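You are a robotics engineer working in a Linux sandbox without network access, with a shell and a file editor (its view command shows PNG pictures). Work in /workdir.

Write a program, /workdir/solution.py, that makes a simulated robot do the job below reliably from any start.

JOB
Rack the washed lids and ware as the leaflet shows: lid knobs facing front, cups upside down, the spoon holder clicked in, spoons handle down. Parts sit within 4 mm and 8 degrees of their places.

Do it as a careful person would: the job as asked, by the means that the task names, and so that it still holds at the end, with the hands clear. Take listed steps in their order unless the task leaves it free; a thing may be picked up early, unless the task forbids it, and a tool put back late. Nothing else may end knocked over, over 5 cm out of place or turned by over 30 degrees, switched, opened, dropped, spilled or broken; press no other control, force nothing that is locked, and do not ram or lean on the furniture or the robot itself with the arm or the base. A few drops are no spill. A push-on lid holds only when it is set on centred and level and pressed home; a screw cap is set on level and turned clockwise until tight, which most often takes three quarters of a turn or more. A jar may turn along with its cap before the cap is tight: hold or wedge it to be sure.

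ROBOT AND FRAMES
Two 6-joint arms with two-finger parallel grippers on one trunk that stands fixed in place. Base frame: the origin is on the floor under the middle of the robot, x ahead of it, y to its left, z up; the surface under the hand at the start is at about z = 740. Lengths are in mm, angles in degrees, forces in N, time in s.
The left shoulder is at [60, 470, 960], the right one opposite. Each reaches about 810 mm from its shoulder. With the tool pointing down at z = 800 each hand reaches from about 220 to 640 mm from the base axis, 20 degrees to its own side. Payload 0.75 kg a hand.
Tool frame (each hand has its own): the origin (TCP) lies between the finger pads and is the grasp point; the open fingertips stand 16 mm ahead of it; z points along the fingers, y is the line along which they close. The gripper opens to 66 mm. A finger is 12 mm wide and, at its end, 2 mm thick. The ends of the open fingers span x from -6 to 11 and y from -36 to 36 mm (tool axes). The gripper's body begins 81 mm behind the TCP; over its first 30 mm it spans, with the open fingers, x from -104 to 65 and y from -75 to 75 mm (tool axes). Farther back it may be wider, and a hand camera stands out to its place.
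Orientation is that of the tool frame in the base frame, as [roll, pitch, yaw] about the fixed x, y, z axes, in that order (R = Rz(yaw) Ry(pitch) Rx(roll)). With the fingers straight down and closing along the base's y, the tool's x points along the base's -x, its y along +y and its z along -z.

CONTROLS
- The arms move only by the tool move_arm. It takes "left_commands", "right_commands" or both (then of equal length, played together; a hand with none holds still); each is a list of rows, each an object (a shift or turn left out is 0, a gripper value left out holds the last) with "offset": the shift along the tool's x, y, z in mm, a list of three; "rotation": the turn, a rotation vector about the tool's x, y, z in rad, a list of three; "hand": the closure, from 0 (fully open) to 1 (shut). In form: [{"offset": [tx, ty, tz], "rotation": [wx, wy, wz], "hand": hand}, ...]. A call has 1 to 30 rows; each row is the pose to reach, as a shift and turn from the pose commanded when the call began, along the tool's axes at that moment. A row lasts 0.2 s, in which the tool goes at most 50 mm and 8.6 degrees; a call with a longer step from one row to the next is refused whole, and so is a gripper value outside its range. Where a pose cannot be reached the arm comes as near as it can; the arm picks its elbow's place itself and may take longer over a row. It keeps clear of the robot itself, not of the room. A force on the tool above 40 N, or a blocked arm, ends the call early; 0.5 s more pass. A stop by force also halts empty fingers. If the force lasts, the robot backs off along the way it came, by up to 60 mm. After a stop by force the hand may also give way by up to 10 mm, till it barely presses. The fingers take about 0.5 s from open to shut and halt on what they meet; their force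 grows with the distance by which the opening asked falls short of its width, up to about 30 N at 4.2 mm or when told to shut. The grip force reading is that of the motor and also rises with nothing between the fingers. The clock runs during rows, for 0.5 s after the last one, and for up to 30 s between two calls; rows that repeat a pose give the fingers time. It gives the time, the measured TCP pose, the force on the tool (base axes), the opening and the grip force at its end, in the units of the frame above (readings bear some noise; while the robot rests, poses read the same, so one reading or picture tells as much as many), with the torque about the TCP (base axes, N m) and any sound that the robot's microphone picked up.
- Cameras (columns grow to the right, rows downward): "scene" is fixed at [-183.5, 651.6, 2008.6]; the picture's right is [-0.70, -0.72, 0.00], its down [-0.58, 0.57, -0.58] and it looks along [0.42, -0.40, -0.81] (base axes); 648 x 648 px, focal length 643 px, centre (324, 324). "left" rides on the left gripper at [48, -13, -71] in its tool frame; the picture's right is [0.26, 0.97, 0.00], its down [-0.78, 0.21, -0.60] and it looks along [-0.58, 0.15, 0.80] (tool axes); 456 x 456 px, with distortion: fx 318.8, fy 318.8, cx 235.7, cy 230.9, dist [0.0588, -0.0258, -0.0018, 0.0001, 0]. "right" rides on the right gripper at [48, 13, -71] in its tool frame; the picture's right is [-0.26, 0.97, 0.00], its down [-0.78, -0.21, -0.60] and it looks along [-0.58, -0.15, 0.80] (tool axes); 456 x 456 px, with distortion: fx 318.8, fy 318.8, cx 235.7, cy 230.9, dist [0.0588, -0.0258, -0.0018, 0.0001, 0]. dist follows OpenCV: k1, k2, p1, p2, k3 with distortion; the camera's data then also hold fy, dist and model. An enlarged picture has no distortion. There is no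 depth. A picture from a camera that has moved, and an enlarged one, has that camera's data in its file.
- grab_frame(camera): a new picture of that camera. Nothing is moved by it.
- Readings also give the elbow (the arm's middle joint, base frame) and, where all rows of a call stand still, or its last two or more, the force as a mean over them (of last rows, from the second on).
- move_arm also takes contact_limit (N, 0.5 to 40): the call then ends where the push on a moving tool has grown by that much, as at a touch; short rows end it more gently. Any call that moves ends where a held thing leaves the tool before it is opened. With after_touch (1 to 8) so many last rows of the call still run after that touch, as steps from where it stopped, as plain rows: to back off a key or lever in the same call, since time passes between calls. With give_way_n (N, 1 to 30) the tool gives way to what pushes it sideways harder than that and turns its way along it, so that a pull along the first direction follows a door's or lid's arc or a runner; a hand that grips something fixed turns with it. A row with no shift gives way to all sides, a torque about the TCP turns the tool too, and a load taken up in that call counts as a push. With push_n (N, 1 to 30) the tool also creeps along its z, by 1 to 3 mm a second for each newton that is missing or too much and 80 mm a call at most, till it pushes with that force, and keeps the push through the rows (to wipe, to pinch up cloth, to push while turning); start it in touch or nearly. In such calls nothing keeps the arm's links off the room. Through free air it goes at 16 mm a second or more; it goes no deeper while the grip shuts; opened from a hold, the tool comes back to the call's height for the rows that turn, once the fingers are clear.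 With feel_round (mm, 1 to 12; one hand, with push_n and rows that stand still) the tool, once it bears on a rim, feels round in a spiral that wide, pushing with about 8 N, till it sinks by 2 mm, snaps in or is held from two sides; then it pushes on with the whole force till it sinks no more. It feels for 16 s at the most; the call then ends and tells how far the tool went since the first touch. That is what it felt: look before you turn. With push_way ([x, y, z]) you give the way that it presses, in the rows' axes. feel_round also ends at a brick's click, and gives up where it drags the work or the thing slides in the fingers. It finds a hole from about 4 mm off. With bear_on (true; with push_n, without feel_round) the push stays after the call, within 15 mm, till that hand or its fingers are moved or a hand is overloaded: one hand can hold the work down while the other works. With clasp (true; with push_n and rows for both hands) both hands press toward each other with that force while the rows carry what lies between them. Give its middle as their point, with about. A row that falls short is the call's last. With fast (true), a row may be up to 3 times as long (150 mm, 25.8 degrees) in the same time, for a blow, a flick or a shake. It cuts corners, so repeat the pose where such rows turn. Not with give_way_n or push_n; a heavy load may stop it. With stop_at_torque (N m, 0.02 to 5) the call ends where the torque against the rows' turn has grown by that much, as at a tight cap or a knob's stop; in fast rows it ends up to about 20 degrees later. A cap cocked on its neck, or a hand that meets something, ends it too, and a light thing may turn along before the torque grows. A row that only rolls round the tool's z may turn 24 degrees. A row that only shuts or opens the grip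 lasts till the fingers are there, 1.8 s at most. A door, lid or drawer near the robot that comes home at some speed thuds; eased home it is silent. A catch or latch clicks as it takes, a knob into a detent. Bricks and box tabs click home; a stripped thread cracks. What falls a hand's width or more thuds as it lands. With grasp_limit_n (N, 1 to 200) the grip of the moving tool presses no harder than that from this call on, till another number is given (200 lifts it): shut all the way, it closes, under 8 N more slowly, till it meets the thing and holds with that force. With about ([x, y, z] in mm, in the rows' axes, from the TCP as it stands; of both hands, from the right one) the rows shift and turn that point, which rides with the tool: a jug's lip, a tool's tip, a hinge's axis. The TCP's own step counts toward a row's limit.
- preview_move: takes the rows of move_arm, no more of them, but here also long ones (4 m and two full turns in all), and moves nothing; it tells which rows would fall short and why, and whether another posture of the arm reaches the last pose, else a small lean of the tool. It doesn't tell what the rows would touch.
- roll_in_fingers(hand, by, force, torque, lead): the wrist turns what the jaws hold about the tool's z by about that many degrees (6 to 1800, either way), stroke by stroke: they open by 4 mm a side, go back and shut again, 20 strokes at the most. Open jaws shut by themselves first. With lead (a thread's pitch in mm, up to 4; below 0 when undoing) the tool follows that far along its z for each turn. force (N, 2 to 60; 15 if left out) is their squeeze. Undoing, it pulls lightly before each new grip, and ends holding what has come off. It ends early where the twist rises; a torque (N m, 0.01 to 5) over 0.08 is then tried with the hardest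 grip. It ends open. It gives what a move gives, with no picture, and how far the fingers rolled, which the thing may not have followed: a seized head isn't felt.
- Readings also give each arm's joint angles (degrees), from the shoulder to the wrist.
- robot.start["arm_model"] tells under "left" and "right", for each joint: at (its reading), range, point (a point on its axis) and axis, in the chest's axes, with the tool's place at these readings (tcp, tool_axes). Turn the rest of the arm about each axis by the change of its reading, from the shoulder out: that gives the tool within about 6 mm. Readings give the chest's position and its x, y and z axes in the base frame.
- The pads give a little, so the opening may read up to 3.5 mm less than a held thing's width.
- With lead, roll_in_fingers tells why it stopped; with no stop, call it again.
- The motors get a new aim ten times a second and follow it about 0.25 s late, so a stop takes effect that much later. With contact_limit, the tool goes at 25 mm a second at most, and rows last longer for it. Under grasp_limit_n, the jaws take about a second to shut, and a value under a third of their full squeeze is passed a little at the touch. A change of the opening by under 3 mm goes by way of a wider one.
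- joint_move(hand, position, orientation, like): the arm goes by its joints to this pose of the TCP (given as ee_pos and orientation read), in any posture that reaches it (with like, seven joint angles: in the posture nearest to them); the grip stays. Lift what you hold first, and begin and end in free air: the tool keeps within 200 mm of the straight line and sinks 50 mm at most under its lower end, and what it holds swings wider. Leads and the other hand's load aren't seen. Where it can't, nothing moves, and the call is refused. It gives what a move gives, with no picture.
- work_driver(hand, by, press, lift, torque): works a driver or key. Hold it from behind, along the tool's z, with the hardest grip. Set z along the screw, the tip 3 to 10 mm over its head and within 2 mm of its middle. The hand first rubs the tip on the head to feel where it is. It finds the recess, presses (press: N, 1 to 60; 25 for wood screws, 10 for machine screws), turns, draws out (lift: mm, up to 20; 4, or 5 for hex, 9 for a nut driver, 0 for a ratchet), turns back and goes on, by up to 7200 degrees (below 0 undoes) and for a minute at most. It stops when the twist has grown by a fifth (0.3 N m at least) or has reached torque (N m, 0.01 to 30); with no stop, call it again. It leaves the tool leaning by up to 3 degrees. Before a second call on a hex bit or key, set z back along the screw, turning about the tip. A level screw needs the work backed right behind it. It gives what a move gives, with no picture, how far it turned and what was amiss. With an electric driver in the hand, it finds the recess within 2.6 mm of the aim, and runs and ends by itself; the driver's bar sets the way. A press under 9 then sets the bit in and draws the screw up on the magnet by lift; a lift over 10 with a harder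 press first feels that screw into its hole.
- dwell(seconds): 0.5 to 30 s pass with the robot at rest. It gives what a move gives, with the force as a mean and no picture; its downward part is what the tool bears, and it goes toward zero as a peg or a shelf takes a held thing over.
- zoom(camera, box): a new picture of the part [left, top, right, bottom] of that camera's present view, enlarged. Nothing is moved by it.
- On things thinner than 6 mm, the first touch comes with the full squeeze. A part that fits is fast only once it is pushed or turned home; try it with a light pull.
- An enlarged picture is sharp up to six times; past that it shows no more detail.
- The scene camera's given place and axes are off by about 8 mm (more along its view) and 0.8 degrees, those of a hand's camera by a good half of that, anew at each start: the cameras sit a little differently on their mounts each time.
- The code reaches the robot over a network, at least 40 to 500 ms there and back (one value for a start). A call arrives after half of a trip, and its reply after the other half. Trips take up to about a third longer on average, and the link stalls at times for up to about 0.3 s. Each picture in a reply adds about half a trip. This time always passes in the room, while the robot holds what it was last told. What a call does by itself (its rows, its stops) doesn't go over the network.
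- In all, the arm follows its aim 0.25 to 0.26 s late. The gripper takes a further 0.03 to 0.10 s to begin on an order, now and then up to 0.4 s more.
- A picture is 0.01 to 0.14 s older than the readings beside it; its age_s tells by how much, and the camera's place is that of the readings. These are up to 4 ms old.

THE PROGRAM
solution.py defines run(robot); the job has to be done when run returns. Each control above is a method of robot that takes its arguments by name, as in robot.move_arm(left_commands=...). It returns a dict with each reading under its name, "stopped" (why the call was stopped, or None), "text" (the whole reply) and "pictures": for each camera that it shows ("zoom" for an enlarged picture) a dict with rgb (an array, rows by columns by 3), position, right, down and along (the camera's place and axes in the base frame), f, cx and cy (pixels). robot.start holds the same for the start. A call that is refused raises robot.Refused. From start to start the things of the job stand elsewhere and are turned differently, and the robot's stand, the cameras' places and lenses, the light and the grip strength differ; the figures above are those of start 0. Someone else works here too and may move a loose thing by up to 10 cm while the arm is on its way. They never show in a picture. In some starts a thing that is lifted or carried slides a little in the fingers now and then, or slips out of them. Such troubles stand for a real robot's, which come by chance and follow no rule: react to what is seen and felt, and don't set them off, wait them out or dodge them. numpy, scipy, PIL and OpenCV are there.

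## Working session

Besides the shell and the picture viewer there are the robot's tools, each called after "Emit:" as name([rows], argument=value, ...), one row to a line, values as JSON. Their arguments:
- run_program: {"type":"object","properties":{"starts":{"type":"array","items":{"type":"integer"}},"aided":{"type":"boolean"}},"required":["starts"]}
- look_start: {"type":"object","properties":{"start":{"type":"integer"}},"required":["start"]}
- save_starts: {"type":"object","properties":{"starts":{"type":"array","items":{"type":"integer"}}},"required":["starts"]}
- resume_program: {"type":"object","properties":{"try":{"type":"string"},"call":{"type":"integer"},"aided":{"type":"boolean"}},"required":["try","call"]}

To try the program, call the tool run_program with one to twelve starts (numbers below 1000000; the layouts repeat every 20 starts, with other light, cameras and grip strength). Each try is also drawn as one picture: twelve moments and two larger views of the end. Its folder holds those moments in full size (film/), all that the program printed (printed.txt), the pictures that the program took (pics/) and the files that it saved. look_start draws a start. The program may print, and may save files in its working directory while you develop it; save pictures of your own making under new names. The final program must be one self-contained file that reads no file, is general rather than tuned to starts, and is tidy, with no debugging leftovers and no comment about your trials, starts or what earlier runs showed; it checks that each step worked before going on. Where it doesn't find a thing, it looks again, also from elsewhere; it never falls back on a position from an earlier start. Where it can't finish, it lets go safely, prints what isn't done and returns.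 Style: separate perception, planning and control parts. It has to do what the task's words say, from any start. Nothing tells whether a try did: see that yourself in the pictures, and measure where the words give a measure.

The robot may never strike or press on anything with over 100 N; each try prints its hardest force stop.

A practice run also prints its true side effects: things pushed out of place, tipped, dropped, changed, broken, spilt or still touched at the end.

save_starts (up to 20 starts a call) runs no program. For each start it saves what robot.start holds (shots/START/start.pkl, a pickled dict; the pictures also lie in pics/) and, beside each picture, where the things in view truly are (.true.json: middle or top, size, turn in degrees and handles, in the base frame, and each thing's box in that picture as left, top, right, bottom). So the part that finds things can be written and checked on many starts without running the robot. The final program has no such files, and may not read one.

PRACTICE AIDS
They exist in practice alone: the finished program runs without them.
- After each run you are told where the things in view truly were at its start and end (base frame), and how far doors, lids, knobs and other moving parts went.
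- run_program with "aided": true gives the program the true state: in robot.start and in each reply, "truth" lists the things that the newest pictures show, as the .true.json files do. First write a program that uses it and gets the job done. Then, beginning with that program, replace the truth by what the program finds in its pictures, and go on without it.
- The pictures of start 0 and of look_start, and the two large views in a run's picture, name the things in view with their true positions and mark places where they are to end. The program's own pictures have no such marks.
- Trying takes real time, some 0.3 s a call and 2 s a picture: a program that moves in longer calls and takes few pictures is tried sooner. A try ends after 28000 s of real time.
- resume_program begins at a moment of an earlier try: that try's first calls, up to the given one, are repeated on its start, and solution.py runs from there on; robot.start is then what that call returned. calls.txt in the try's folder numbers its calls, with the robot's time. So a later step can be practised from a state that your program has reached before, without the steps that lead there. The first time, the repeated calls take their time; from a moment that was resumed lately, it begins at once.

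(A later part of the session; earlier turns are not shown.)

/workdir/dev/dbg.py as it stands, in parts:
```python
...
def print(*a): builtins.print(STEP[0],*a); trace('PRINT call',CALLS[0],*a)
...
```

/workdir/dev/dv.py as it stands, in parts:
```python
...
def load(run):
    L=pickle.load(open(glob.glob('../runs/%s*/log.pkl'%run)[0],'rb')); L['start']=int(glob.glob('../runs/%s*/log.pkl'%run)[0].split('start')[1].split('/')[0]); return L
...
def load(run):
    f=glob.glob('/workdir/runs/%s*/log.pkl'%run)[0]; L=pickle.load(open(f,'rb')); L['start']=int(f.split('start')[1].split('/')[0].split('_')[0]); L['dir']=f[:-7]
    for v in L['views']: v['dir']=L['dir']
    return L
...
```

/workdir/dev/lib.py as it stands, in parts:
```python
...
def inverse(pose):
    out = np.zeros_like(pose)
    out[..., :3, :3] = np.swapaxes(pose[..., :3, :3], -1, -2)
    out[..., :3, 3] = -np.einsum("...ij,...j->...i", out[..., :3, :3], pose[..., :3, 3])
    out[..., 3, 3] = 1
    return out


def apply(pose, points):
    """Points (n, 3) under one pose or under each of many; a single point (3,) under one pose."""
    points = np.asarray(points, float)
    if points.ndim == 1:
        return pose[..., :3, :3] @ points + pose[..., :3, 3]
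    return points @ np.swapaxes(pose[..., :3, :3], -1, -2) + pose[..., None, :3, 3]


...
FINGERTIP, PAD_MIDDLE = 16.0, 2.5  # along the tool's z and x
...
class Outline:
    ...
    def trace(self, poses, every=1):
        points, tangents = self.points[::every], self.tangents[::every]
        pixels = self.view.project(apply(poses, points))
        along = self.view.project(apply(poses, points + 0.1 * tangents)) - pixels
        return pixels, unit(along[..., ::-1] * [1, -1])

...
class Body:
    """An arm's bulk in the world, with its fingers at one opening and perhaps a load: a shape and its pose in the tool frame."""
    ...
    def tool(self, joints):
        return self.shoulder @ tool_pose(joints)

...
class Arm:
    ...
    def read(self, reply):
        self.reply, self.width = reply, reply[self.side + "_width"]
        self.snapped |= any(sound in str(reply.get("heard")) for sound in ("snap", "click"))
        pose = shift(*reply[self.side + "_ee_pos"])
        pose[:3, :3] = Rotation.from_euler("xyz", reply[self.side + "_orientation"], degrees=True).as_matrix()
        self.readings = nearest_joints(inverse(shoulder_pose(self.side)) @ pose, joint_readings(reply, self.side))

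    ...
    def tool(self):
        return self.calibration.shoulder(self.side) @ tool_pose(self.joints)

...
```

Emit:
run_program(starts=[202,203,207,209,212,213,214,215,216,217,218,219], aided=true)

```text
start 202: the program ran to its end; ended at 1908 s after 1066 calls; force stops 0; side effects: none; picture: runs/032_start202/film.png
truly, at the start (base frame, mm): draining rack middle [521.0, 45.0, 786.0], turned -92.0 degrees; side plate middle [649.0, -282.0, 752.0], turned -90.0 degrees; large pot lid middle [671.0, 377.0, 771.0], turned -91.0 degrees; medium pot lid middle [483.0, 371.0, 770.0], turned -91.0 degrees; small pot lid middle [476.0, 539.0, 769.0], turned -91.0 degrees; tea tumbler middle [720.0, 514.0, 786.0], turned -91.0 degrees; tea tumbler middle [651.0, 561.0, 786.0], turned -91.0 degrees; tea tumbler middle [580.0, 507.0, 786.0], turned -91.0 degrees; chutney bowl middle [456.0, -442.0, 761.0], turned 72.0 degrees; chutney bowl middle [327.0, -239.0, 757.0], turned 151.0 degrees; dessert spoon middle [413.0, -270.0, 754.0], turned -90.0 degrees; dessert spoon middle [456.0, -270.0, 754.0], turned -90.0 degrees; dessert spoon middle [499.0, -270.0, 754.0], turned -90.0 degrees; dessert spoon middle [542.0, -270.0, 754.0], turned -90.0 degrees; spoon holder middle [653.0, -448.0, 777.0], turned 0.0 degrees; red tray middle [584.0, 447.0, 745.0], turned -91.0 degrees
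truly, at the end (base frame, mm): draining rack middle [520.0, 45.0, 786.0], turned -92.0 degrees; side plate middle [641.0, 130.0, 847.0], turned -92.0 degrees; large pot lid middle [543.0, 132.0, 841.0], turned 85.0 degrees; medium pot lid middle [479.0, 135.0, 827.0], turned -92.0 degrees; small pot lid middle [415.0, 137.0, 812.0], turned -87.0 degrees; tea tumbler middle [488.0, -91.0, 796.0], turned -118.0 degrees; tea tumbler middle [568.0, -95.0, 796.0], turned -12.0 degrees; tea tumbler middle [570.0, -9.0, 796.0], turned -8.0 degrees; chutney bowl middle [413.0, -90.0, 771.0], turned -144.0 degrees; chutney bowl middle [318.0, -255.0, 757.0], turned 179.0 degrees; dessert spoon middle [643.0, -3.0, 833.0], turned -7.0 degrees; dessert spoon middle [642.0, -38.0, 832.0], turned 0.0 degrees; dessert spoon middle [640.0, -74.0, 832.0], turned -6.0 degrees; dessert spoon middle [639.0, -111.0, 832.0], turned -9.0 degrees; spoon holder middle [634.0, -57.0, 787.0], turned 88.0 degrees
[12] Trouble: the bowl has slipped out of the right hand.
[12] Trouble: there is no way to bring the bowl to its place.
[12] Trouble: there is no way to bring the bowl to its place.
[12] Trouble: there is no way to bring the bowl to its place.
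[12] Trouble: there is no way to bring the bowl to its place.
[12] Trouble: there is no way to bring the bowl to its place.
[12] Trouble: there is no way to bring the bowl to its place.
[12] Trouble: there is no way to bring the bowl to its place.
[12] Trouble: there is no way to bring the bowl to its place.
[12] Trouble: there is no way to bring the bowl to its place.
[12] Trouble: there is no way to bring the bowl to its place.
[12] Trouble: there is no way to bring the bowl to its place.
[12] Not done: bowl in short peg 1.
[12] The large lid in slot 2 leans by 10 degrees.
[12] The medium lid in slot 3 leans by 12 degrees.
[12] The small lid in slot 4 leans by 14 degrees.
[12] calls 1066 t 1908 cpu 199 real 2899

start 203: the program ran to its end; ended at 2098 s after 1129 calls; force stops 1, the hardest at 42 N; side effects: none; picture: runs/032_start203/film.png
truly, at the start (base frame, mm): draining rack middle [520.0, -50.0, 786.0], turned -90.0 degrees; side plate middle [636.0, -369.0, 752.0], turned -90.0 degrees; large pot lid middle [638.0, 267.0, 771.0], turned -90.0 degrees; medium pot lid middle [450.0, 257.0, 770.0], turned -90.0 degrees; small pot lid middle [440.0, 425.0, 769.0], turned -90.0 degrees; tea tumbler middle [685.0, 405.0, 786.0], turned -90.0 degrees; tea tumbler middle [573.0, 530.0, 782.0], turned 102.0 degrees; tea tumbler middle [545.0, 395.0, 786.0], turned -90.0 degrees; chutney bowl middle [423.0, -568.0, 761.0], turned -176.0 degrees; chutney bowl middle [671.0, -652.0, 757.0], turned -111.0 degrees; dessert spoon middle [400.0, -356.0, 754.0], turned -90.0 degrees; dessert spoon middle [443.0, -356.0, 754.0], turned -90.0 degrees; dessert spoon middle [486.0, -356.0, 754.0], turned -90.0 degrees; dessert spoon middle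 [529.0, -356.0, 754.0], turned -90.0 degrees; spoon holder middle [640.0, -535.0, 777.0], turned 0.0 degrees; orange tray middle [550.0, -435.0, 747.0], turned -90.0 degrees
truly, at the end (base frame, mm): draining rack middle [520.0, -50.0, 786.0], turned -90.0 degrees; side plate middle [637.0, 37.0, 846.0], turned 88.0 degrees; large pot lid middle [540.0, 38.0, 840.0], turned 83.0 degrees; medium pot lid middle [476.0, 38.0, 827.0], turned -92.0 degrees; small pot lid middle [412.0, 38.0, 812.0], turned -90.0 degrees; tea tumbler middle [492.0, -188.0, 796.0], turned -92.0 degrees; tea tumbler middle [572.0, -188.0, 796.0], turned -173.0 degrees; tea tumbler middle [573.0, -102.0, 796.0], turned 81.0 degrees; chutney bowl middle [418.0, -101.0, 771.0], turned -177.0 degrees; chutney bowl middle [417.0, -188.0, 771.0], turned -96.0 degrees; dessert spoon middle [392.0, -346.0, 753.0], turned -92.0 degrees; dessert spoon middle [645.0, -129.0, 832.0], turned 2.0 degrees; dessert spoon middle [645.0, -167.0, 832.0], turned -1.0 degrees; dessert spoon middle [645.0, -202.0, 832.0], turned 7.0 degrees; spoon holder middle [637.0, -148.0, 787.0], turned 90.0 degrees
[5] Trouble: the fingers closed to 5 mm, which is not the spoon.
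[5] Trouble: the fingers closed to 5 mm, which is not the spoon.
[5] Trouble: the fingers closed to 9 mm, which is not the spoon.
[5] Trouble: the spoon is not where it was.
[5] Trouble: the fingers closed to 8 mm, which is not the spoon.
[5] Trouble: the right hand finds no grip on the spoon.
[5] Not done: spoon in tube 1.
[5] The large lid in slot 2 leans by 10 degrees.
[5] The medium lid in slot 3 leans by 12 degrees.
[5] The small lid in slot 4 leans by 15 degrees.
[5] calls 1129 t 2098 cpu 394 real 3392

start 207: the program ran to its end; ended at 2079 s after 1081 calls; force stops 7, the hardest at 48 N; side effects: none; picture: runs/032_start207/film.png
truly, at the start (base frame, mm): draining rack middle [528.0, 20.0, 786.0], turned -89.0 degrees; side plate middle [636.0, -319.0, 752.0], turned -90.0 degrees; large pot lid middle [637.0, 336.0, 771.0], turned -93.0 degrees; medium pot lid middle [449.0, 337.0, 770.0], turned -93.0 degrees; small pot lid middle [449.0, 505.0, 769.0], turned -93.0 degrees; tea tumbler middle [625.0, 520.0, 786.0], turned -93.0 degrees; tea tumbler middle [552.0, 469.0, 786.0], turned -93.0 degrees; chutney bowl middle [534.0, -617.0, 757.0], turned -70.0 degrees; chutney bowl middle [404.0, -608.0, 757.0], turned -102.0 degrees; dessert spoon middle [400.0, -306.0, 754.0], turned -90.0 degrees; dessert spoon middle [443.0, -306.0, 754.0], turned -90.0 degrees; dessert spoon middle [486.0, -306.0, 754.0], turned -90.0 degrees; dessert spoon middle [529.0, -306.0, 754.0], turned -90.0 degrees; spoon holder middle [630.0, -466.0, 777.0], turned 170.0 degrees; orange tray middle [550.0, -385.0, 747.0], turned -90.0 degrees
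truly, at the end (base frame, mm): draining rack middle [528.0, 20.0, 786.0], turned -89.0 degrees; side plate middle [644.0, 111.0, 847.0], turned 89.0 degrees; large pot lid middle [547.0, 109.0, 840.0], turned 59.0 degrees; medium pot lid middle [483.0, 107.0, 827.0], turned -87.0 degrees; small pot lid middle [418.0, 107.0, 812.0], turned -88.0 degrees; tea tumbler middle [502.0, -116.0, 796.0], turned -21.0 degrees; tea tumbler middle [581.0, -117.0, 796.0], turned -21.0 degrees; tea tumbler middle [580.0, -32.0, 796.0], turned 62.0 degrees; chutney bowl middle [427.0, -120.0, 771.0], turned 73.0 degrees; chutney bowl middle [426.0, -32.0, 771.0], turned -102.0 degrees; dessert spoon middle [654.0, -57.0, 832.0], turned -4.0 degrees; dessert spoon middle [654.0, -94.0, 832.0], turned -2.0 degrees; dessert spoon middle [655.0, -129.0, 832.0], turned -7.0 degrees; spoon holder middle [646.0, -76.0, 787.0], turned -90.0 degrees
[5] Trouble: the fingers closed to 5 mm, which is not the spoon.
[5] Trouble: the fingers closed to 5 mm, which is not the spoon.
[5] Trouble: the fingers closed to 5 mm, which is not the spoon.
[5] Trouble: the fingers closed to 4 mm, which is not the spoon.
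[5] Trouble: the spoon is not where it was.
[5] Trouble: the right arm was stopped: stopped in row 1 (right hand): the force on the tool passed its limit at 40 N (the readings are from after the stop); the commanded pose is now the measured one.
[5] Trouble: the right arm was stopped: stopped in row 2 (right hand): the force on the tool passed its limit at 41 N (the readings are from after the stop); the commanded pose is now the measured one.
[5] Trouble: the right arm was stopped: stopped in row 2 (right hand): the force on the tool passed its limit at 48 N (the readings are from after the stop); the commanded pose is now the measured one.
[5] Trouble: the right arm was stopped: stopped in row 1 (right hand): the force on the tool passed its limit at 40 N (the readings are from after the stop); the commanded pose is now the measured one.
[5] Trouble: the right arm was stopped: stopped in row 1 (right hand): the force on the tool passed its limit at 41 N (the readings are from after the stop); the commanded pose is now the measured one.
[5] Trouble: the right arm was stopped: stopped in row 2 (right hand): the force on the tool passed its limit at 40 N (the readings are from after the stop); the commanded pose is now the measured one.
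[5] Trouble: the right arm was stopped: stopped in row 2 (right hand): the force on the tool passed its limit at 40 N (the readings are from after the stop); the commanded pose is now the measured one.
[5] Not done: spoon in tube 1.
[5] The large lid in slot 2 leans by 10 degrees.
[5] The medium lid in slot 3 leans by 12 degrees.
[5] The small lid in slot 4 leans by 15 degrees.
[5] calls 1081 t 2079 cpu 201 real 3042

start 209: the program ran to its end; ended at 2058 s after 1046 calls; force stops 1, the hardest at 40 N; side effects: none; picture: runs/032_start209/film.png
truly, at the start (base frame, mm): draining rack middle [520.0, 52.0, 786.0], turned -91.0 degrees; side plate middle [617.0, -298.0, 752.0], turned -88.0 degrees; large pot lid middle [619.0, 381.0, 771.0], turned -91.0 degrees; medium pot lid middle [431.0, 376.0, 770.0], turned -91.0 degrees; small pot lid middle [425.0, 544.0, 769.0], turned -91.0 degrees; tea tumbler middle [808.0, 485.0, 782.0], turned 37.0 degrees; tea tumbler middle [648.0, 579.0, 786.0], turned -3.0 degrees; tea tumbler middle [529.0, 511.0, 786.0], turned -91.0 degrees; chutney bowl middle [396.0, -446.0, 761.0], turned 158.0 degrees; chutney bowl middle [483.0, -439.0, 761.0], turned -89.0 degrees; dessert spoon middle [381.0, -294.0, 754.0], turned -88.0 degrees; dessert spoon middle [424.0, -293.0, 754.0], turned -88.0 degrees; dessert spoon middle [467.0, -291.0, 754.0], turned -88.0 degrees; dessert spoon middle [510.0, -289.0, 754.0], turned -88.0 degrees; spoon holder middle [628.0, -464.0, 777.0], turned 2.0 degrees; orange tray middle [534.0, -368.0, 747.0], turned -88.0 degrees
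truly, at the end (base frame, mm): draining rack middle [520.0, 53.0, 786.0], turned -91.0 degrees; side plate middle [639.0, 140.0, 847.0], turned -90.0 degrees; large pot lid middle [541.0, 140.0, 841.0], turned -33.0 degrees; medium pot lid middle [477.0, 141.0, 827.0], turned -91.0 degrees; small pot lid middle [413.0, 142.0, 813.0], turned -88.0 degrees; tea tumbler middle [489.0, -84.0, 796.0], turned 24.0 degrees; tea tumbler middle [569.0, -86.0, 796.0], turned 47.0 degrees; tea tumbler middle [570.0, 1.0, 796.0], turned 26.0 degrees; chutney bowl middle [416.0, 3.0, 771.0], turned -2.0 degrees; chutney bowl middle [414.0, -84.0, 771.0], turned -1.0 degrees; dessert spoon middle [633.0, 12.0, 832.0], turned 138.0 degrees; dessert spoon middle [645.0, -29.0, 832.0], turned 1.0 degrees; dessert spoon middle [643.0, -66.0, 832.0], turned -5.0 degrees; dessert spoon middle [642.0, -100.0, 832.0], turned -4.0 degrees; spoon holder middle [636.0, -47.0, 787.0], turned 89.0 degrees
[5] Trouble: the fingers closed to 5 mm, which is not the spoon.
[5] Trouble: the spoon has slid in the right hand.
[5] Trouble: the spoon has slipped out of the right hand.
[5] Trouble: the spoon is not where it was.
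[5] Not done: spoon in tube 1.
[5] The large lid in slot 2 leans by 10 degrees.
[5] The medium lid in slot 3 leans by 12 degrees.
[5] The small lid in slot 4 leans by 15 degrees.
[5] calls 1046 t 2058 cpu 805 real 3715

start 212: the program ran to its end; ended at 1535 s after 951 calls; force stops 0; side effects: none; picture: runs/032_start212/film.png
truly, at the start (base frame, mm): draining rack middle [466.0, 37.0, 786.0], turned -91.0 degrees; side plate middle [586.0, -269.0, 752.0], turned -90.0 degrees; large pot lid middle [582.0, 385.0, 771.0], turned -89.0 degrees; medium pot lid middle [394.0, 372.0, 770.0], turned -89.0 degrees; small pot lid middle [382.0, 540.0, 769.0], turned -89.0 degrees; tea tumbler middle [628.0, 523.0, 786.0], turned -89.0 degrees; tea tumbler middle [557.0, 567.0, 786.0], turned -89.0 degrees; tea tumbler middle [762.0, 447.0, 782.0], turned -152.0 degrees; chutney bowl middle [450.0, -431.0, 761.0], turned -152.0 degrees; chutney bowl middle [660.0, -536.0, 757.0], turned 97.0 degrees; dessert spoon middle [350.0, -256.0, 754.0], turned -90.0 degrees; dessert spoon middle [393.0, -256.0, 754.0], turned -90.0 degrees; dessert spoon middle [436.0, -256.0, 754.0], turned -90.0 degrees; dessert spoon middle [479.0, -256.0, 754.0], turned -90.0 degrees; spoon holder middle [590.0, -435.0, 777.0], turned 0.0 degrees; orange tray middle [500.0, -335.0, 747.0], turned -90.0 degrees
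truly, at the end (base frame, mm): draining rack middle [465.0, 37.0, 786.0], turned -91.0 degrees; side plate middle [584.0, 124.0, 846.0], turned -59.0 degrees; large pot lid middle [486.0, 125.0, 840.0], turned -83.0 degrees; medium pot lid middle [422.0, 126.0, 827.0], turned -91.0 degrees; small pot lid middle [358.0, 127.0, 812.0], turned -63.0 degrees; tea tumbler middle [515.0, -101.0, 796.0], turned -66.0 degrees; tea tumbler middle [515.0, -15.0, 796.0], turned 9.0 degrees; tea tumbler middle [436.0, -98.0, 796.0], turned 138.0 degrees; chutney bowl middle [361.0, -13.0, 771.0], turned -153.0 degrees; chutney bowl middle [360.0, -100.0, 771.0], turned 114.0 degrees; dessert spoon middle [589.0, -7.0, 832.0], turned -1.0 degrees; dessert spoon middle [589.0, -43.0, 832.0], turned 0.0 degrees; dessert spoon middle [588.0, -79.0, 832.0], turned -1.0 degrees; dessert spoon middle [588.0, -115.0, 833.0], turned -4.0 degrees; spoon holder middle [580.0, -62.0, 787.0], turned 90.0 degrees; blue glass cloth middle [381.0, 727.0, 760.0], its own corners [[422.0, 665.0, 753.0], [351.0, 703.0, 741.0], [343.0, 768.0, 741.0], [437.0, 740.0, 757.0]], 21% lying open
[13] All the ware is in the rack.
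[13] The large lid in slot 2 leans by 10 degrees.
[13] The medium lid in slot 3 leans by 12 degrees.
[13] The small lid in slot 4 leans by 15 degrees.
[13] calls 951 t 1535 cpu 161 real 2466

start 213: the program ran to its end; ended at 2013 s after 1004 calls; force stops 0; side effects: none; picture: runs/032_start213/film.png
truly, at the start (base frame, mm): draining rack middle [514.0, -97.0, 786.0], turned -93.0 degrees; side plate middle [661.0, -430.0, 752.0], turned -92.0 degrees; large pot lid middle [662.0, 228.0, 771.0], turned -91.0 degrees; medium pot lid middle [474.0, 222.0, 770.0], turned -91.0 degrees; small pot lid middle [468.0, 390.0, 769.0], turned -91.0 degrees; tea tumbler middle [716.0, 376.0, 786.0], turned 157.0 degrees; tea tumbler middle [632.0, 494.0, 782.0], turned 74.0 degrees; tea tumbler middle [619.0, 386.0, 786.0], turned -96.0 degrees; chutney bowl middle [486.0, -623.0, 761.0], turned -100.0 degrees; chutney bowl middle [517.0, -537.0, 761.0], turned 118.0 degrees; dessert spoon middle [425.0, -409.0, 754.0], turned -92.0 degrees; dessert spoon middle [468.0, -410.0, 754.0], turned -92.0 degrees; dessert spoon middle [511.0, -412.0, 754.0], turned -92.0 degrees; dessert spoon middle [554.0, -413.0, 754.0], turned -92.0 degrees; spoon holder middle [659.0, -596.0, 777.0], turned -2.0 degrees; blue glass cloth middle [431.0, 578.0, 760.0], its own corners [[472.0, 516.0, 753.0], [400.0, 553.0, 741.0], [393.0, 619.0, 741.0], [487.0, 590.0, 757.0]], 21% lying open
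truly, at the end (base frame, mm): draining rack middle [514.0, -97.0, 786.0], turned -93.0 degrees; side plate middle [636.0, -15.0, 846.0], turned 87.0 degrees; large pot lid middle [538.0, -10.0, 841.0], turned 79.0 degrees; medium pot lid middle [474.0, -7.0, 827.0], turned -93.0 degrees; small pot lid middle [410.0, -4.0, 812.0], turned -85.0 degrees; tea tumbler middle [479.0, -233.0, 796.0], turned 156.0 degrees; tea tumbler middle [559.0, -238.0, 796.0], turned 67.0 degrees; tea tumbler middle [563.0, -151.0, 796.0], turned 74.0 degrees; chutney bowl middle [408.0, -144.0, 771.0], turned -104.0 degrees; chutney bowl middle [404.0, -231.0, 771.0], turned -112.0 degrees; dessert spoon middle [420.0, -411.0, 758.0], turned -92.0 degrees; dessert spoon middle [637.0, -182.0, 832.0], turned -2.0 degrees; dessert spoon middle [635.0, -219.0, 832.0], turned -5.0 degrees; dessert spoon middle [632.0, -255.0, 833.0], turned -5.0 degrees; spoon holder middle [626.0, -201.0, 787.0], turned 87.0 degrees
[1] Trouble: the large lid has slipped out of the left hand.
[5] Trouble: the fingers closed to 5 mm, which is not the spoon.
[5] Trouble: the spoon is not where it was.
[13] Trouble: the fingers closed to 0 mm, which is not the bowl.
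[5] Not done: spoon in tube 1.
[5] The large lid in slot 2 leans by 10 degrees.
[5] The medium lid in slot 3 leans by 12 degrees.
[5] The small lid in slot 4 leans by 15 degrees.
[5] calls 1004 t 2013 cpu 562 real 3448

start 214: the program ran to its end; ended at 1870 s after 977 calls; force stops 0; side effects: none; picture: runs/032_start214/film.png
truly, at the start (base frame, mm): draining rack middle [453.0, -45.0, 786.0], turned -90.0 degrees; side plate middle [586.0, -369.0, 752.0], turned -90.0 degrees; large pot lid middle [576.0, 279.0, 771.0], turned -91.0 degrees; medium pot lid middle [387.0, 273.0, 770.0], turned -91.0 degrees; small pot lid middle [381.0, 441.0, 769.0], turned -91.0 degrees; tea tumbler middle [736.0, 281.0, 782.0], turned -123.0 degrees; tea tumbler middle [556.0, 463.0, 786.0], turned -91.0 degrees; tea tumbler middle [485.0, 409.0, 786.0], turned -91.0 degrees; chutney bowl middle [432.0, -674.0, 757.0], turned 123.0 degrees; chutney bowl middle [426.0, -498.0, 761.0], turned -136.0 degrees; dessert spoon middle [350.0, -356.0, 754.0], turned -90.0 degrees; dessert spoon middle [393.0, -356.0, 754.0], turned -90.0 degrees; dessert spoon middle [436.0, -356.0, 754.0], turned -90.0 degrees; dessert spoon middle [479.0, -356.0, 754.0], turned -90.0 degrees; spoon holder middle [590.0, -535.0, 777.0], turned 0.0 degrees; orange tray middle [500.0, -435.0, 747.0], turned -90.0 degrees
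truly, at the end (base frame, mm): draining rack middle [453.0, -45.0, 786.0], turned -90.0 degrees; side plate middle [570.0, 43.0, 846.0], turned 88.0 degrees; large pot lid middle [472.0, 44.0, 841.0], turned -29.0 degrees; medium pot lid middle [408.0, 43.0, 827.0], turned -90.0 degrees; small pot lid middle [343.0, 42.0, 813.0], turned -80.0 degrees; tea tumbler middle [425.0, -182.0, 796.0], turned -153.0 degrees; tea tumbler middle [505.0, -182.0, 796.0], turned -89.0 degrees; tea tumbler middle [505.0, -97.0, 796.0], turned 107.0 degrees; chutney bowl middle [351.0, -184.0, 771.0], turned -93.0 degrees; chutney bowl middle [351.0, -97.0, 771.0], turned -136.0 degrees; dessert spoon middle [578.0, -87.0, 832.0], turned 0.0 degrees; dessert spoon middle [578.0, -123.0, 832.0], turned 3.0 degrees; dessert spoon middle [578.0, -160.0, 832.0], turned 6.0 degrees; dessert spoon middle [579.0, -196.0, 832.0], turned 8.0 degrees; spoon holder middle [570.0, -142.0, 787.0], turned 90.0 degrees
[4] Trouble: the holder has slipped out of the right hand.
[4] Trouble: the right arm was stopped: stopped in row 1 (right hand): the held thing left the tool; the commanded pose is now the measured one.
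[13] All the ware is in the rack.
[13] The large lid in slot 2 leans by 10 degrees.
[13] The medium lid in slot 3 leans by 12 degrees.
[13] The small lid in slot 4 leans by 15 degrees.
[13] calls 977 t 1870 cpu 167 real 2809

start 215: the program ran to its end; ended at 2098 s after 1009 calls; force stops 0; side effects: none; picture: runs/032_start215/film.png
truly, at the start (base frame, mm): draining rack middle [509.0, -199.0, 786.0], turned -87.0 degrees; side plate middle [657.0, -549.0, 752.0], turned -95.0 degrees; large pot lid middle [638.0, 117.0, 771.0], turned -90.0 degrees; medium pot lid middle [450.0, 107.0, 770.0], turned -90.0 degrees; small pot lid middle [440.0, 275.0, 769.0], turned -90.0 degrees; tea tumbler middle [696.0, 271.0, 786.0], turned -7.0 degrees; tea tumbler middle [659.0, 384.0, 782.0], turned -87.0 degrees; tea tumbler middle [545.0, 245.0, 786.0], turned -90.0 degrees; chutney bowl middle [463.0, -728.0, 761.0], turned 147.0 degrees; chutney bowl middle [340.0, -627.0, 757.0], turned -15.0 degrees; dessert spoon middle [423.0, -513.0, 754.0], turned -95.0 degrees; dessert spoon middle [466.0, -517.0, 754.0], turned -95.0 degrees; dessert spoon middle [509.0, -521.0, 754.0], turned -95.0 degrees; dessert spoon middle [552.0, -525.0, 754.0], turned -95.0 degrees; spoon holder middle [645.0, -714.0, 777.0], turned -5.0 degrees; red tray middle [550.0, 185.0, 745.0], turned -90.0 degrees
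truly, at the end (base frame, mm): draining rack middle [509.0, -199.0, 786.0], turned -87.0 degrees; side plate middle [622.0, -105.0, 847.0], turned 96.0 degrees; large pot lid middle [525.0, -110.0, 840.0], turned -43.0 degrees; medium pot lid middle [461.0, -114.0, 827.0], turned -75.0 degrees; small pot lid middle [397.0, -115.0, 812.0], turned -83.0 degrees; tea tumbler middle [489.0, -337.0, 796.0], turned 47.0 degrees; tea tumbler middle [569.0, -334.0, 796.0], turned -87.0 degrees; tea tumbler middle [565.0, -248.0, 796.0], turned -65.0 degrees; chutney bowl middle [413.0, -341.0, 771.0], turned -78.0 degrees; chutney bowl middle [409.0, -255.0, 771.0], turned -15.0 degrees; dessert spoon middle [621.0, -238.0, 832.0], turned -173.0 degrees; dessert spoon middle [639.0, -273.0, 832.0], turned 2.0 degrees; dessert spoon middle [626.0, -307.0, 832.0], turned 167.0 degrees; dessert spoon middle [641.0, -346.0, 832.0], turned -2.0 degrees; spoon holder middle [630.0, -291.0, 787.0], turned 93.0 degrees; blue glass cloth middle [431.0, 477.0, 760.0], its own corners [[472.0, 415.0, 753.0], [401.0, 453.0, 741.0], [393.0, 518.0, 741.0], [487.0, 490.0, 757.0]], 21% lying open
[7] Trouble: the spoon is not where it was.
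[7] Not done: spoon in tube 1, spoon in tube 3.
[7] The large lid in slot 2 leans by 10 degrees.
[7] The medium lid in slot 3 leans by 12 degrees.
[7] The small lid in slot 4 leans by 15 degrees.
[7] The spoon in tube 2 leans by 10 degrees.
[7] calls 1009 t 2098 cpu 490 real 3468

start 216: the program ran to its end; ended at 1912 s after 1117 calls; force stops 2, the hardest at 43 N; side effects: none; picture: runs/032_start216/film.png
truly, at the start (base frame, mm): draining rack middle [510.0, -48.0, 786.0], turned -94.0 degrees; side plate middle [636.0, -369.0, 752.0], turned -90.0 degrees; large pot lid middle [638.0, 267.0, 771.0], turned -90.0 degrees; medium pot lid middle [450.0, 257.0, 770.0], turned -90.0 degrees; small pot lid middle [440.0, 425.0, 769.0], turned -90.0 degrees; tea tumbler middle [785.0, 390.0, 782.0], turned 107.0 degrees; tea tumbler middle [615.0, 450.0, 786.0], turned -90.0 degrees; tea tumbler middle [545.0, 395.0, 786.0], turned -90.0 degrees; chutney bowl middle [418.0, -494.0, 761.0], turned -92.0 degrees; chutney bowl middle [417.0, -634.0, 757.0], turned -48.0 degrees; dessert spoon middle [400.0, -356.0, 754.0], turned -90.0 degrees; dessert spoon middle [443.0, -356.0, 754.0], turned -90.0 degrees; dessert spoon middle [486.0, -356.0, 754.0], turned -90.0 degrees; dessert spoon middle [529.0, -356.0, 754.0], turned -90.0 degrees; spoon holder middle [640.0, -535.0, 777.0], turned 0.0 degrees; red tray middle [550.0, 335.0, 745.0], turned -90.0 degrees
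truly, at the end (base frame, mm): draining rack middle [510.0, -48.0, 786.0], turned -94.0 degrees; side plate middle [633.0, 32.0, 846.0], turned 83.0 degrees; large pot lid middle [536.0, 39.0, 841.0], turned 75.0 degrees; medium pot lid middle [472.0, 44.0, 827.0], turned -95.0 degrees; small pot lid middle [407.0, 47.0, 813.0], turned -91.0 degrees; tea tumbler middle [473.0, -184.0, 796.0], turned 103.0 degrees; tea tumbler middle [553.0, -189.0, 796.0], turned 77.0 degrees; tea tumbler middle [558.0, -103.0, 796.0], turned 131.0 degrees; chutney bowl middle [399.0, -179.0, 771.0], turned 53.0 degrees; chutney bowl middle [404.0, -93.0, 771.0], turned -48.0 degrees; dessert spoon middle [632.0, -100.0, 833.0], turned -8.0 degrees; dessert spoon middle [630.0, -134.0, 832.0], turned -6.0 degrees; dessert spoon middle [627.0, -171.0, 832.0], turned -5.0 degrees; dessert spoon middle [624.0, -207.0, 832.0], turned 8.0 degrees; spoon holder middle [620.0, -153.0, 787.0], turned 86.0 degrees
[5] Trouble: the fingers closed to 19 mm, which is not the spoon.
[5] Trouble: the fingers closed to 33 mm, which is not the spoon.
[5] Trouble: the fingers closed to 4 mm, which is not the spoon.
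[5] Trouble: the fingers closed to 4 mm, which is not the spoon.
[5] Trouble: the spoon is not where it was.
[13] All the ware is in the rack.
[13] The large lid in slot 2 leans by 10 degrees.
[13] The medium lid in slot 3 leans by 12 degrees.
[13] The small lid in slot 4 leans by 15 degrees.
[13] calls 1117 t 1912 cpu 183 real 2959

start 217: the program ran to its end; ended at 1677 s after 909 calls; force stops 0; side effects: none; picture: runs/032_start217/film.png
truly, at the start (base frame, mm): draining rack middle [474.0, 57.0, 786.0], turned -91.0 degrees; side plate middle [586.0, -269.0, 752.0], turned -90.0 degrees; large pot lid middle [588.0, 367.0, 771.0], turned -90.0 degrees; medium pot lid middle [400.0, 357.0, 770.0], turned -90.0 degrees; small pot lid middle [390.0, 525.0, 769.0], turned -90.0 degrees; tea tumbler middle [771.0, 344.0, 782.0], turned 13.0 degrees; tea tumbler middle [630.0, 521.0, 786.0], turned -13.0 degrees; tea tumbler middle [495.0, 495.0, 786.0], turned -90.0 degrees; chutney bowl middle [391.0, -431.0, 761.0], turned -8.0 degrees; chutney bowl middle [565.0, -559.0, 757.0], turned -29.0 degrees; dessert spoon middle [350.0, -256.0, 754.0], turned -90.0 degrees; dessert spoon middle [393.0, -256.0, 754.0], turned -90.0 degrees; dessert spoon middle [436.0, -256.0, 754.0], turned -90.0 degrees; dessert spoon middle [479.0, -256.0, 754.0], turned -90.0 degrees; spoon holder middle [590.0, -435.0, 777.0], turned 0.0 degrees; orange tray middle [500.0, -335.0, 747.0], turned -90.0 degrees
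truly, at the end (base frame, mm): draining rack middle [475.0, 57.0, 786.0], turned -91.0 degrees; side plate middle [594.0, 142.0, 846.0], turned 89.0 degrees; large pot lid middle [497.0, 145.0, 843.0], turned -85.0 degrees; medium pot lid middle [432.0, 146.0, 827.0], turned -88.0 degrees; small pot lid middle [368.0, 147.0, 812.0], turned 9.0 degrees; tea tumbler middle [442.0, -80.0, 796.0], turned 13.0 degrees; tea tumbler middle [522.0, -82.0, 796.0], turned 34.0 degrees; tea tumbler middle [525.0, 4.0, 796.0], turned 30.0 degrees; chutney bowl middle [370.0, 7.0, 771.0], turned -8.0 degrees; chutney bowl middle [369.0, -80.0, 771.0], turned 83.0 degrees; dessert spoon middle [599.0, 12.0, 832.0], turned -8.0 degrees; dessert spoon middle [598.0, -25.0, 832.0], turned -8.0 degrees; dessert spoon middle [597.0, -61.0, 832.0], turned -14.0 degrees; dessert spoon middle [597.0, -97.0, 832.0], turned -10.0 degrees; spoon holder middle [590.0, -43.0, 787.0], turned 89.0 degrees
[1] Trouble: the large lid has slid in the left hand.
[13] All the ware is in the rack.
[13] The medium lid in slot 3 leans by 12 degrees.
[13] The small lid in slot 4 leans by 15 degrees.
[13] calls 909 t 1677 cpu 166 real 2657

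start 218: the program ran to its end; ended at 2033 s after 1085 calls; force stops 1, the hardest at 40 N; side effects: none; picture: runs/032_start218/film.png
truly, at the start (base frame, mm): draining rack middle [457.0, -138.0, 786.0], turned -87.0 degrees; side plate middle [596.0, -478.0, 752.0], turned -89.0 degrees; large pot lid middle [593.0, 179.0, 771.0], turned -94.0 degrees; medium pot lid middle [405.0, 183.0, 770.0], turned -94.0 degrees; small pot lid middle [407.0, 351.0, 769.0], turned -94.0 degrees; tea tumbler middle [650.0, 313.0, 786.0], turned -94.0 degrees; tea tumbler middle [584.0, 363.0, 786.0], turned -94.0 degrees; tea tumbler middle [510.0, 313.0, 786.0], turned -94.0 degrees; chutney bowl middle [274.0, -632.0, 757.0], turned -150.0 degrees; chutney bowl middle [394.0, -624.0, 761.0], turned -79.0 degrees; dessert spoon middle [360.0, -469.0, 754.0], turned -89.0 degrees; dessert spoon middle [403.0, -468.0, 754.0], turned -89.0 degrees; dessert spoon middle [446.0, -468.0, 754.0], turned -89.0 degrees; dessert spoon middle [489.0, -467.0, 754.0], turned -89.0 degrees; spoon holder middle [615.0, -658.0, 777.0], turned 154.0 degrees; red tray middle [510.0, 253.0, 745.0], turned -94.0 degrees
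truly, at the end (base frame, mm): draining rack middle [457.0, -138.0, 786.0], turned -87.0 degrees; side plate middle [570.0, -44.0, 846.0], turned 96.0 degrees; large pot lid middle [472.0, -49.0, 841.0], turned -28.0 degrees; medium pot lid middle [408.0, -53.0, 827.0], turned -85.0 degrees; small pot lid middle [344.0, -55.0, 812.0], turned -75.0 degrees; tea tumbler middle [434.0, -277.0, 796.0], turned -53.0 degrees; tea tumbler middle [514.0, -274.0, 796.0], turned -80.0 degrees; tea tumbler middle [510.0, -187.0, 796.0], turned -92.0 degrees; chutney bowl middle [356.0, -195.0, 771.0], turned 10.0 degrees; chutney bowl middle [360.0, -281.0, 771.0], turned 41.0 degrees; dessert spoon middle [582.0, -175.0, 833.0], turned 6.0 degrees; dessert spoon middle [584.0, -212.0, 833.0], turned 4.0 degrees; dessert spoon middle [586.0, -250.0, 832.0], turned -25.0 degrees; dessert spoon middle [589.0, -284.0, 832.0], turned 2.0 degrees; spoon holder middle [577.0, -231.0, 787.0], turned 93.0 degrees; blue glass cloth middle [381.0, 527.0, 760.0], its own corners [[422.0, 466.0, 753.0], [350.0, 503.0, 741.0], [343.0, 568.0, 741.0], [437.0, 540.0, 757.0]], 21% lying open
[5] Trouble: the fingers closed to 19 mm, which is not the spoon.
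[13] All the ware is in the rack.
[13] The large lid in slot 2 leans by 10 degrees.
[13] The medium lid in slot 3 leans by 12 degrees.
[13] The small lid in slot 4 leans by 15 degrees.
[13] calls 1085 t 2033 cpu 179 real 3119

start 219: the program ran to its end; ended at 1630 s after 966 calls; force stops 0; side effects: none; picture: runs/032_start219/film.png
truly, at the start (base frame, mm): draining rack middle [519.0, -104.0, 786.0], turned -94.0 degrees; side plate middle [655.0, -435.0, 752.0], turned -92.0 degrees; large pot lid middle [638.0, 217.0, 771.0], turned -90.0 degrees; medium pot lid middle [450.0, 207.0, 770.0], turned -90.0 degrees; small pot lid middle [440.0, 375.0, 769.0], turned -90.0 degrees; tea tumbler middle [685.0, 355.0, 786.0], turned -90.0 degrees; tea tumbler middle [574.0, 490.0, 782.0], turned 179.0 degrees; tea tumbler middle [589.0, 371.0, 786.0], turned 149.0 degrees; chutney bowl middle [522.0, -592.0, 761.0], turned -14.0 degrees; chutney bowl middle [324.0, -600.0, 757.0], turned 5.0 degrees; dessert spoon middle [419.0, -415.0, 754.0], turned -92.0 degrees; dessert spoon middle [462.0, -416.0, 754.0], turned -92.0 degrees; dessert spoon middle [505.0, -417.0, 754.0], turned -92.0 degrees; dessert spoon middle [548.0, -419.0, 754.0], turned -92.0 degrees; spoon holder middle [646.0, -581.0, 777.0], turned 4.0 degrees; red tray middle [550.0, 285.0, 745.0], turned -90.0 degrees
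truly, at the end (base frame, mm): draining rack middle [519.0, -104.0, 786.0], turned -94.0 degrees; side plate middle [643.0, -24.0, 846.0], turned 86.0 degrees; large pot lid middle [545.0, -17.0, 840.0], turned 87.0 degrees; medium pot lid middle [481.0, -12.0, 827.0], turned -96.0 degrees; small pot lid middle [417.0, -8.0, 812.0], turned -81.0 degrees; tea tumbler middle [481.0, -239.0, 796.0], turned -91.0 degrees; tea tumbler middle [567.0, -160.0, 796.0], turned 66.0 degrees; tea tumbler middle [561.0, -246.0, 796.0], turned 150.0 degrees; chutney bowl middle [406.0, -235.0, 771.0], turned 128.0 degrees; chutney bowl middle [413.0, -149.0, 771.0], turned 7.0 degrees; dessert spoon middle [640.0, -158.0, 832.0], turned -11.0 degrees; dessert spoon middle [639.0, -190.0, 832.0], turned 24.0 degrees; dessert spoon middle [635.0, -229.0, 832.0], turned -2.0 degrees; dessert spoon middle [632.0, -264.0, 832.0], turned -4.0 degrees; spoon holder middle [628.0, -210.0, 787.0], turned 86.0 degrees; blue glass cloth middle [431.0, 577.0, 760.0], its own corners [[472.0, 515.0, 753.0], [401.0, 553.0, 741.0], [393.0, 618.0, 741.0], [487.0, 590.0, 757.0]], 21% lying open
[5] Trouble: the fingers closed to 5 mm, which is not the spoon.
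[5] Trouble: the fingers closed to 5 mm, which is not the spoon.
[13] All the ware is in the rack.
[13] The large lid in slot 2 leans by 10 degrees.
[13] The medium lid in slot 3 leans by 12 degrees.
[13] The small lid in slot 4 leans by 15 degrees.
[13] The spoon in tube 2 leans by 9 degrees.
[13] calls 966 t 1630 cpu 162 real 2578
```

```bash
cd /workdir/dev; cat > gr.py <<'E'
"""gr.py RUN: the grip of every spoon pinch in the spoon's frame"""
from dv import *
import re
for d in sorted(sum([glob.glob('/workdir/runs/%s_start*'%a) for a in sys.argv[1:]],[])):
    L=load(d.split('/')[-1]); txt=open(d+'/trace.txt').read(); out=''
    for c,side,w in re.findall(r'shut c(\d+) (\w+): width ([\d.]+)',txt):
        c=int(c); F=[f for f in L['fits'] if f['call']<c and f['kind']!='rack']
        if not F or F[-1]['kind']!='spoon': continue
        s=[s for s in L['servo'] if s['side']==side and s['call']<=c][-1]; T=Body(side,L['shoulders'][side],20).tool(s['j1']); G=inverse(F[-1]['pose'])@T
        p=apply(G,[PAD_MIDDLE,0,FINGERTIP])
        if p[0]<30: continue
        y=G[:3,1]*np.sign(G[1,1]); out+='\n    c%d %s roll %3.0f tilt %2.0f tip %s -> w %s'%(c,'lying' if F[-1]['pose'][2,3]<40 else 'stand',math.degrees(math.atan2(y[2],y[1])),math.degrees(math.atan2(-G[0,2],-G[2,2])),p.round(1),w)
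    print(d[-3:],out)
E
python3 gr.py 032
```

```text
202 
    c429 lying roll  14 tilt 21 tip [49.4  1.3 -5.2] -> w 24.1
203 
    c358 lying roll  14 tilt 21 tip [50.   3.2 -3.9] -> w 4.9
    c394 lying roll   8 tilt 30 tip [50.   1.6 -4.5] -> w 4.9
    c443 lying roll   8 tilt 30 tip [51.1  1.4 -2.9] -> w 8.8
    c500 lying roll   8 tilt 30 tip [49.1  1.2 -2.7] -> w 8.3
207 
    c345 lying roll  14 tilt 20 tip [49.6  1.2 -5.6] -> w 5.0
    c363 lying roll  14 tilt 21 tip [49.1  1.4 -5.3] -> w 5.0
    c390 lying roll  14 tilt 21 tip [48.7  2.4 -5.4] -> w 5.0
    c414 lying roll   8 tilt 20 tip [48.7  0.7 -4.2] -> w 4.0
209 
    c361 lying roll  14 tilt 20 tip [49.2  2.  -5.1] -> w 5.3
    c415 lying roll  14 tilt 21 tip [50.   2.6 -4.7] -> w 22.4
212 
    c458 lying roll   8 tilt 30 tip [48.6  0.3 -5.8] -> w 24.8
213 
    c383 lying roll  14 tilt 20 tip [49.4  2.3 -5.4] -> w 5.0
214 
    c365 lying roll   8 tilt 30 tip [47.6  0.4 -5.5] -> w 24.8
    c414 stand roll  -0 tilt 38 tip [47.9 -0.8 -5.9] -> w 24.8
    c448 stand roll  14 tilt 21 tip [49.1  1.9 -6.4] -> w 24.1
    c481 stand roll  -0 tilt 38 tip [47.6  0.3 -5.5] -> w 24.8
215 
    c368 lying roll  -0 tilt 38 tip [48.   0.1 -5.4] -> w 25.4
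216 
    c331 lying roll  14 tilt 20 tip [49.5  1.9 -5.3] -> w 19.2
    c367 lying roll  14 tilt 21 tip [50.9  2.3 -4. ] -> w 32.8
    c391 lying roll  14 tilt 20 tip [49.5  1.5 -5.3] -> w 3.7
    c411 lying roll  14 tilt 21 tip [49.9  1.3 -5.5] -> w 4.3
    c448 lying roll  14 tilt 20 tip [49.6  1.3 -6.4] -> w 24.5
217 
    c430 lying roll   8 tilt 20 tip [49.1  0.9 -5.6] -> w 25.1
218 
    c363 lying roll  14 tilt 21 tip [49.8  2.5 -5.5] -> w 19.2
    c384 lying roll   8 tilt 30 tip [48.   0.6 -5.9] -> w 24.4
    c441 stand roll  -0 tilt 38 tip [47.4 -0.4 -4.8] -> w 24.8
219 
    c347 lying roll  14 tilt 20 tip [49.3  2.2 -4.7] -> w 5.3
    c374 lying roll  14 tilt 21 tip [49.8  1.4 -5.4] -> w 5.1
    c395 lying roll   0 tilt 38 tip [47.6 -0.2 -5.4] -> w 24.8
```

```bash
cd /workdir/dev; python3 gr.py 029 | grep -v "^1" | cut -c1-90; python3 gr.py 030 031 | grep lying | cut -c1-90
```

```text
    c323 lying roll   0 tilt 30 tip [48.3  0.2 -6. ] -> w 25.5
    c368 lying roll   0 tilt 20 tip [48.9  0.5 -6.1] -> w 25.2
    c327 lying roll   0 tilt 38 tip [47.6  0.1 -5.6] -> w 25.4
    c318 lying roll  -0 tilt 30 tip [47.9 -0.1 -5.8] -> w 25.1
    c362 stand roll   0 tilt 38 tip [48.   0.6 -5.5] -> w 24.8
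    c355 lying roll   0 tilt 30 tip [48.   0.4 -5.5] -> w 25.2
    c421 lying roll   0 tilt 30 tip [48.   0.8 -6.4] -> w 25.0
    c352 lying roll   0 tilt 30 tip [47.9 -0.3 -5.7] -> w 25.1
    c516 stand roll  -0 tilt 20 tip [49.  -0.7 -6.5] -> w 25.1
    c335 lying roll   0 tilt 30 tip [48.3 -0.  -6.6] -> w 25.4
    c335 lying roll   0 tilt 20 tip [48.7  0.2 -6. ] -> w 25.2
    c395 lying roll   0 tilt 30 tip [48.5 -0.  -5.4] -> w 25.0
    c404 lying roll   0 tilt 38 tip [47.2  0.6 -5.2] -> w 24.8
    c208 lying roll  -0 tilt 20 tip [49.5 -0.2 -6.4] -> w 25.3
    c466 lying roll   0 tilt 20 tip [48.8  0.4 -6.3] -> w 25.2
    c599 lying roll   0 tilt 30 tip [48.7 -0.3 -6.1] -> w 25.1
    c872 lying roll   0 tilt 45 tip [46.5  0.1 -4.2] -> w 24.8
    c162 lying roll   0 tilt 20 tip [48.9 -0.2 -6. ] -> w 25.0
    c520 lying roll  -0 tilt 20 tip [48.7 -0.3 -6.6] -> w 25.0
    c694 lying roll   0 tilt 38 tip [47.9  0.6 -5.6] -> w 24.8
    c344 lying roll  -0 tilt 20 tip [48.8 -0.5 -5.9] -> w 25.4
    c583 lying roll   0 tilt 38 tip [47.1 -0.3 -5.9] -> w 25.4
    c158 lying roll   0 tilt 20 tip [49.3  0.1 -6.8] -> w 25.1
    c712 lying roll  -0 tilt 30 tip [47.6 -0.6 -5.4] -> w 25.1
    c526 lying roll  -0 tilt 20 tip [49.4 -0.7 -6.7] -> w 25.2
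    c720 lying roll   0 tilt 30 tip [48.   0.3 -5.1] -> w 25.0
    c152 lying roll   0 tilt 20 tip [49.   0.7 -5.8] -> w 25.2
    c347 lying roll   0 tilt 20 tip [49.2 -0.4 -6.7] -> w 25.2
    c741 lying roll  -0 tilt 30 tip [48.1 -0.5 -6.4] -> w 25.0
    c385 lying roll   0 tilt 20 tip [48.5  0.6 -6.6] -> w 25.2
    c577 lying roll  -0 tilt 20 tip [48.5 -0.3 -6.8] -> w 25.2
    c713 lying roll  -0 tilt 38 tip [48.  -0.  -5.3] -> w 24.8
    c145 lying roll   0 tilt 20 tip [49.8  0.4 -5.9] -> w 25.1
    c261 lying roll  -0 tilt 20 tip [48.7 -0.3 -6.3] -> w 25.2
    c410 lying roll  -0 tilt 38 tip [47.9  0.  -5.6] -> w 25.0
    c149 lying roll  -0 tilt 20 tip [48.8 -0.7 -5.9] -> w 25.2
    c331 lying roll  -0 tilt 20 tip [48.4  0.1 -6.3] -> w 25.2
    c540 lying roll   0 tilt 30 tip [48.3  0.4 -5.4] -> w 25.2
    c762 lying roll   0 tilt 45 tip [46.5 -0.1 -5.4] -> w 24.8
    c186 lying roll   0 tilt 20 tip [49.5 -0.4 -6.3] -> w 25.2
    c614 lying roll   0 tilt 20 tip [49.8  0.9 -5.5] -> w 25.2
    c773 lying roll  -0 tilt 30 tip [48.  -0.1 -6. ] -> w 25.0
    c185 lying roll   0 tilt 28 tip [48.1  1.1 -6.6] -> w 25.6
    c249 lying roll   0 tilt 28 tip [49.2  1.4 -5.4] -> w 25.3
    c456 lying roll   0 tilt 28 tip [48.2  0.8 -6.6] -> w 25.3
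    c548 lying roll   0 tilt 28 tip [48.   1.2 -6.1] -> w 25.3
    c161 lying roll  -0 tilt 28 tip [48.3  1.9 -5.7] -> w 28.2
    c300 lying roll   8 tilt 30 tip [48.8  0.1 -5.9] -> w 24.7
    c400 lying roll   0 tilt 28 tip [48.3  1.4 -5.7] -> w 25.3
    c515 lying roll   8 tilt 30 tip [47.6  0.7 -5.9] -> w 24.7
    c168 lying roll   0 tilt 28 tip [48.4  2.  -5.8] -> w 25.1
    c259 lying roll   0 tilt 28 tip [48.2  1.7 -5.7] -> w 25.1
    c399 lying roll  -0 tilt 29 tip [48.2  0.6 -5.6] -> w 25.5
    c532 lying roll  -0 tilt 38 tip [46.8  1.1 -5. ] -> w 25.1
    c176 lying roll   0 tilt 29 tip [47.6  1.  -6.3] -> w 25.1
    c313 lying roll   0 tilt 28 tip [48.7  1.3 -5. ] -> w 25.1
    c398 lying roll  -0 tilt 30 tip [47.5  0.8 -6.1] -> w 25.1
    c545 lying roll  -0 tilt 37 tip [47.4  0.9 -5.6] -> w 25.1
```

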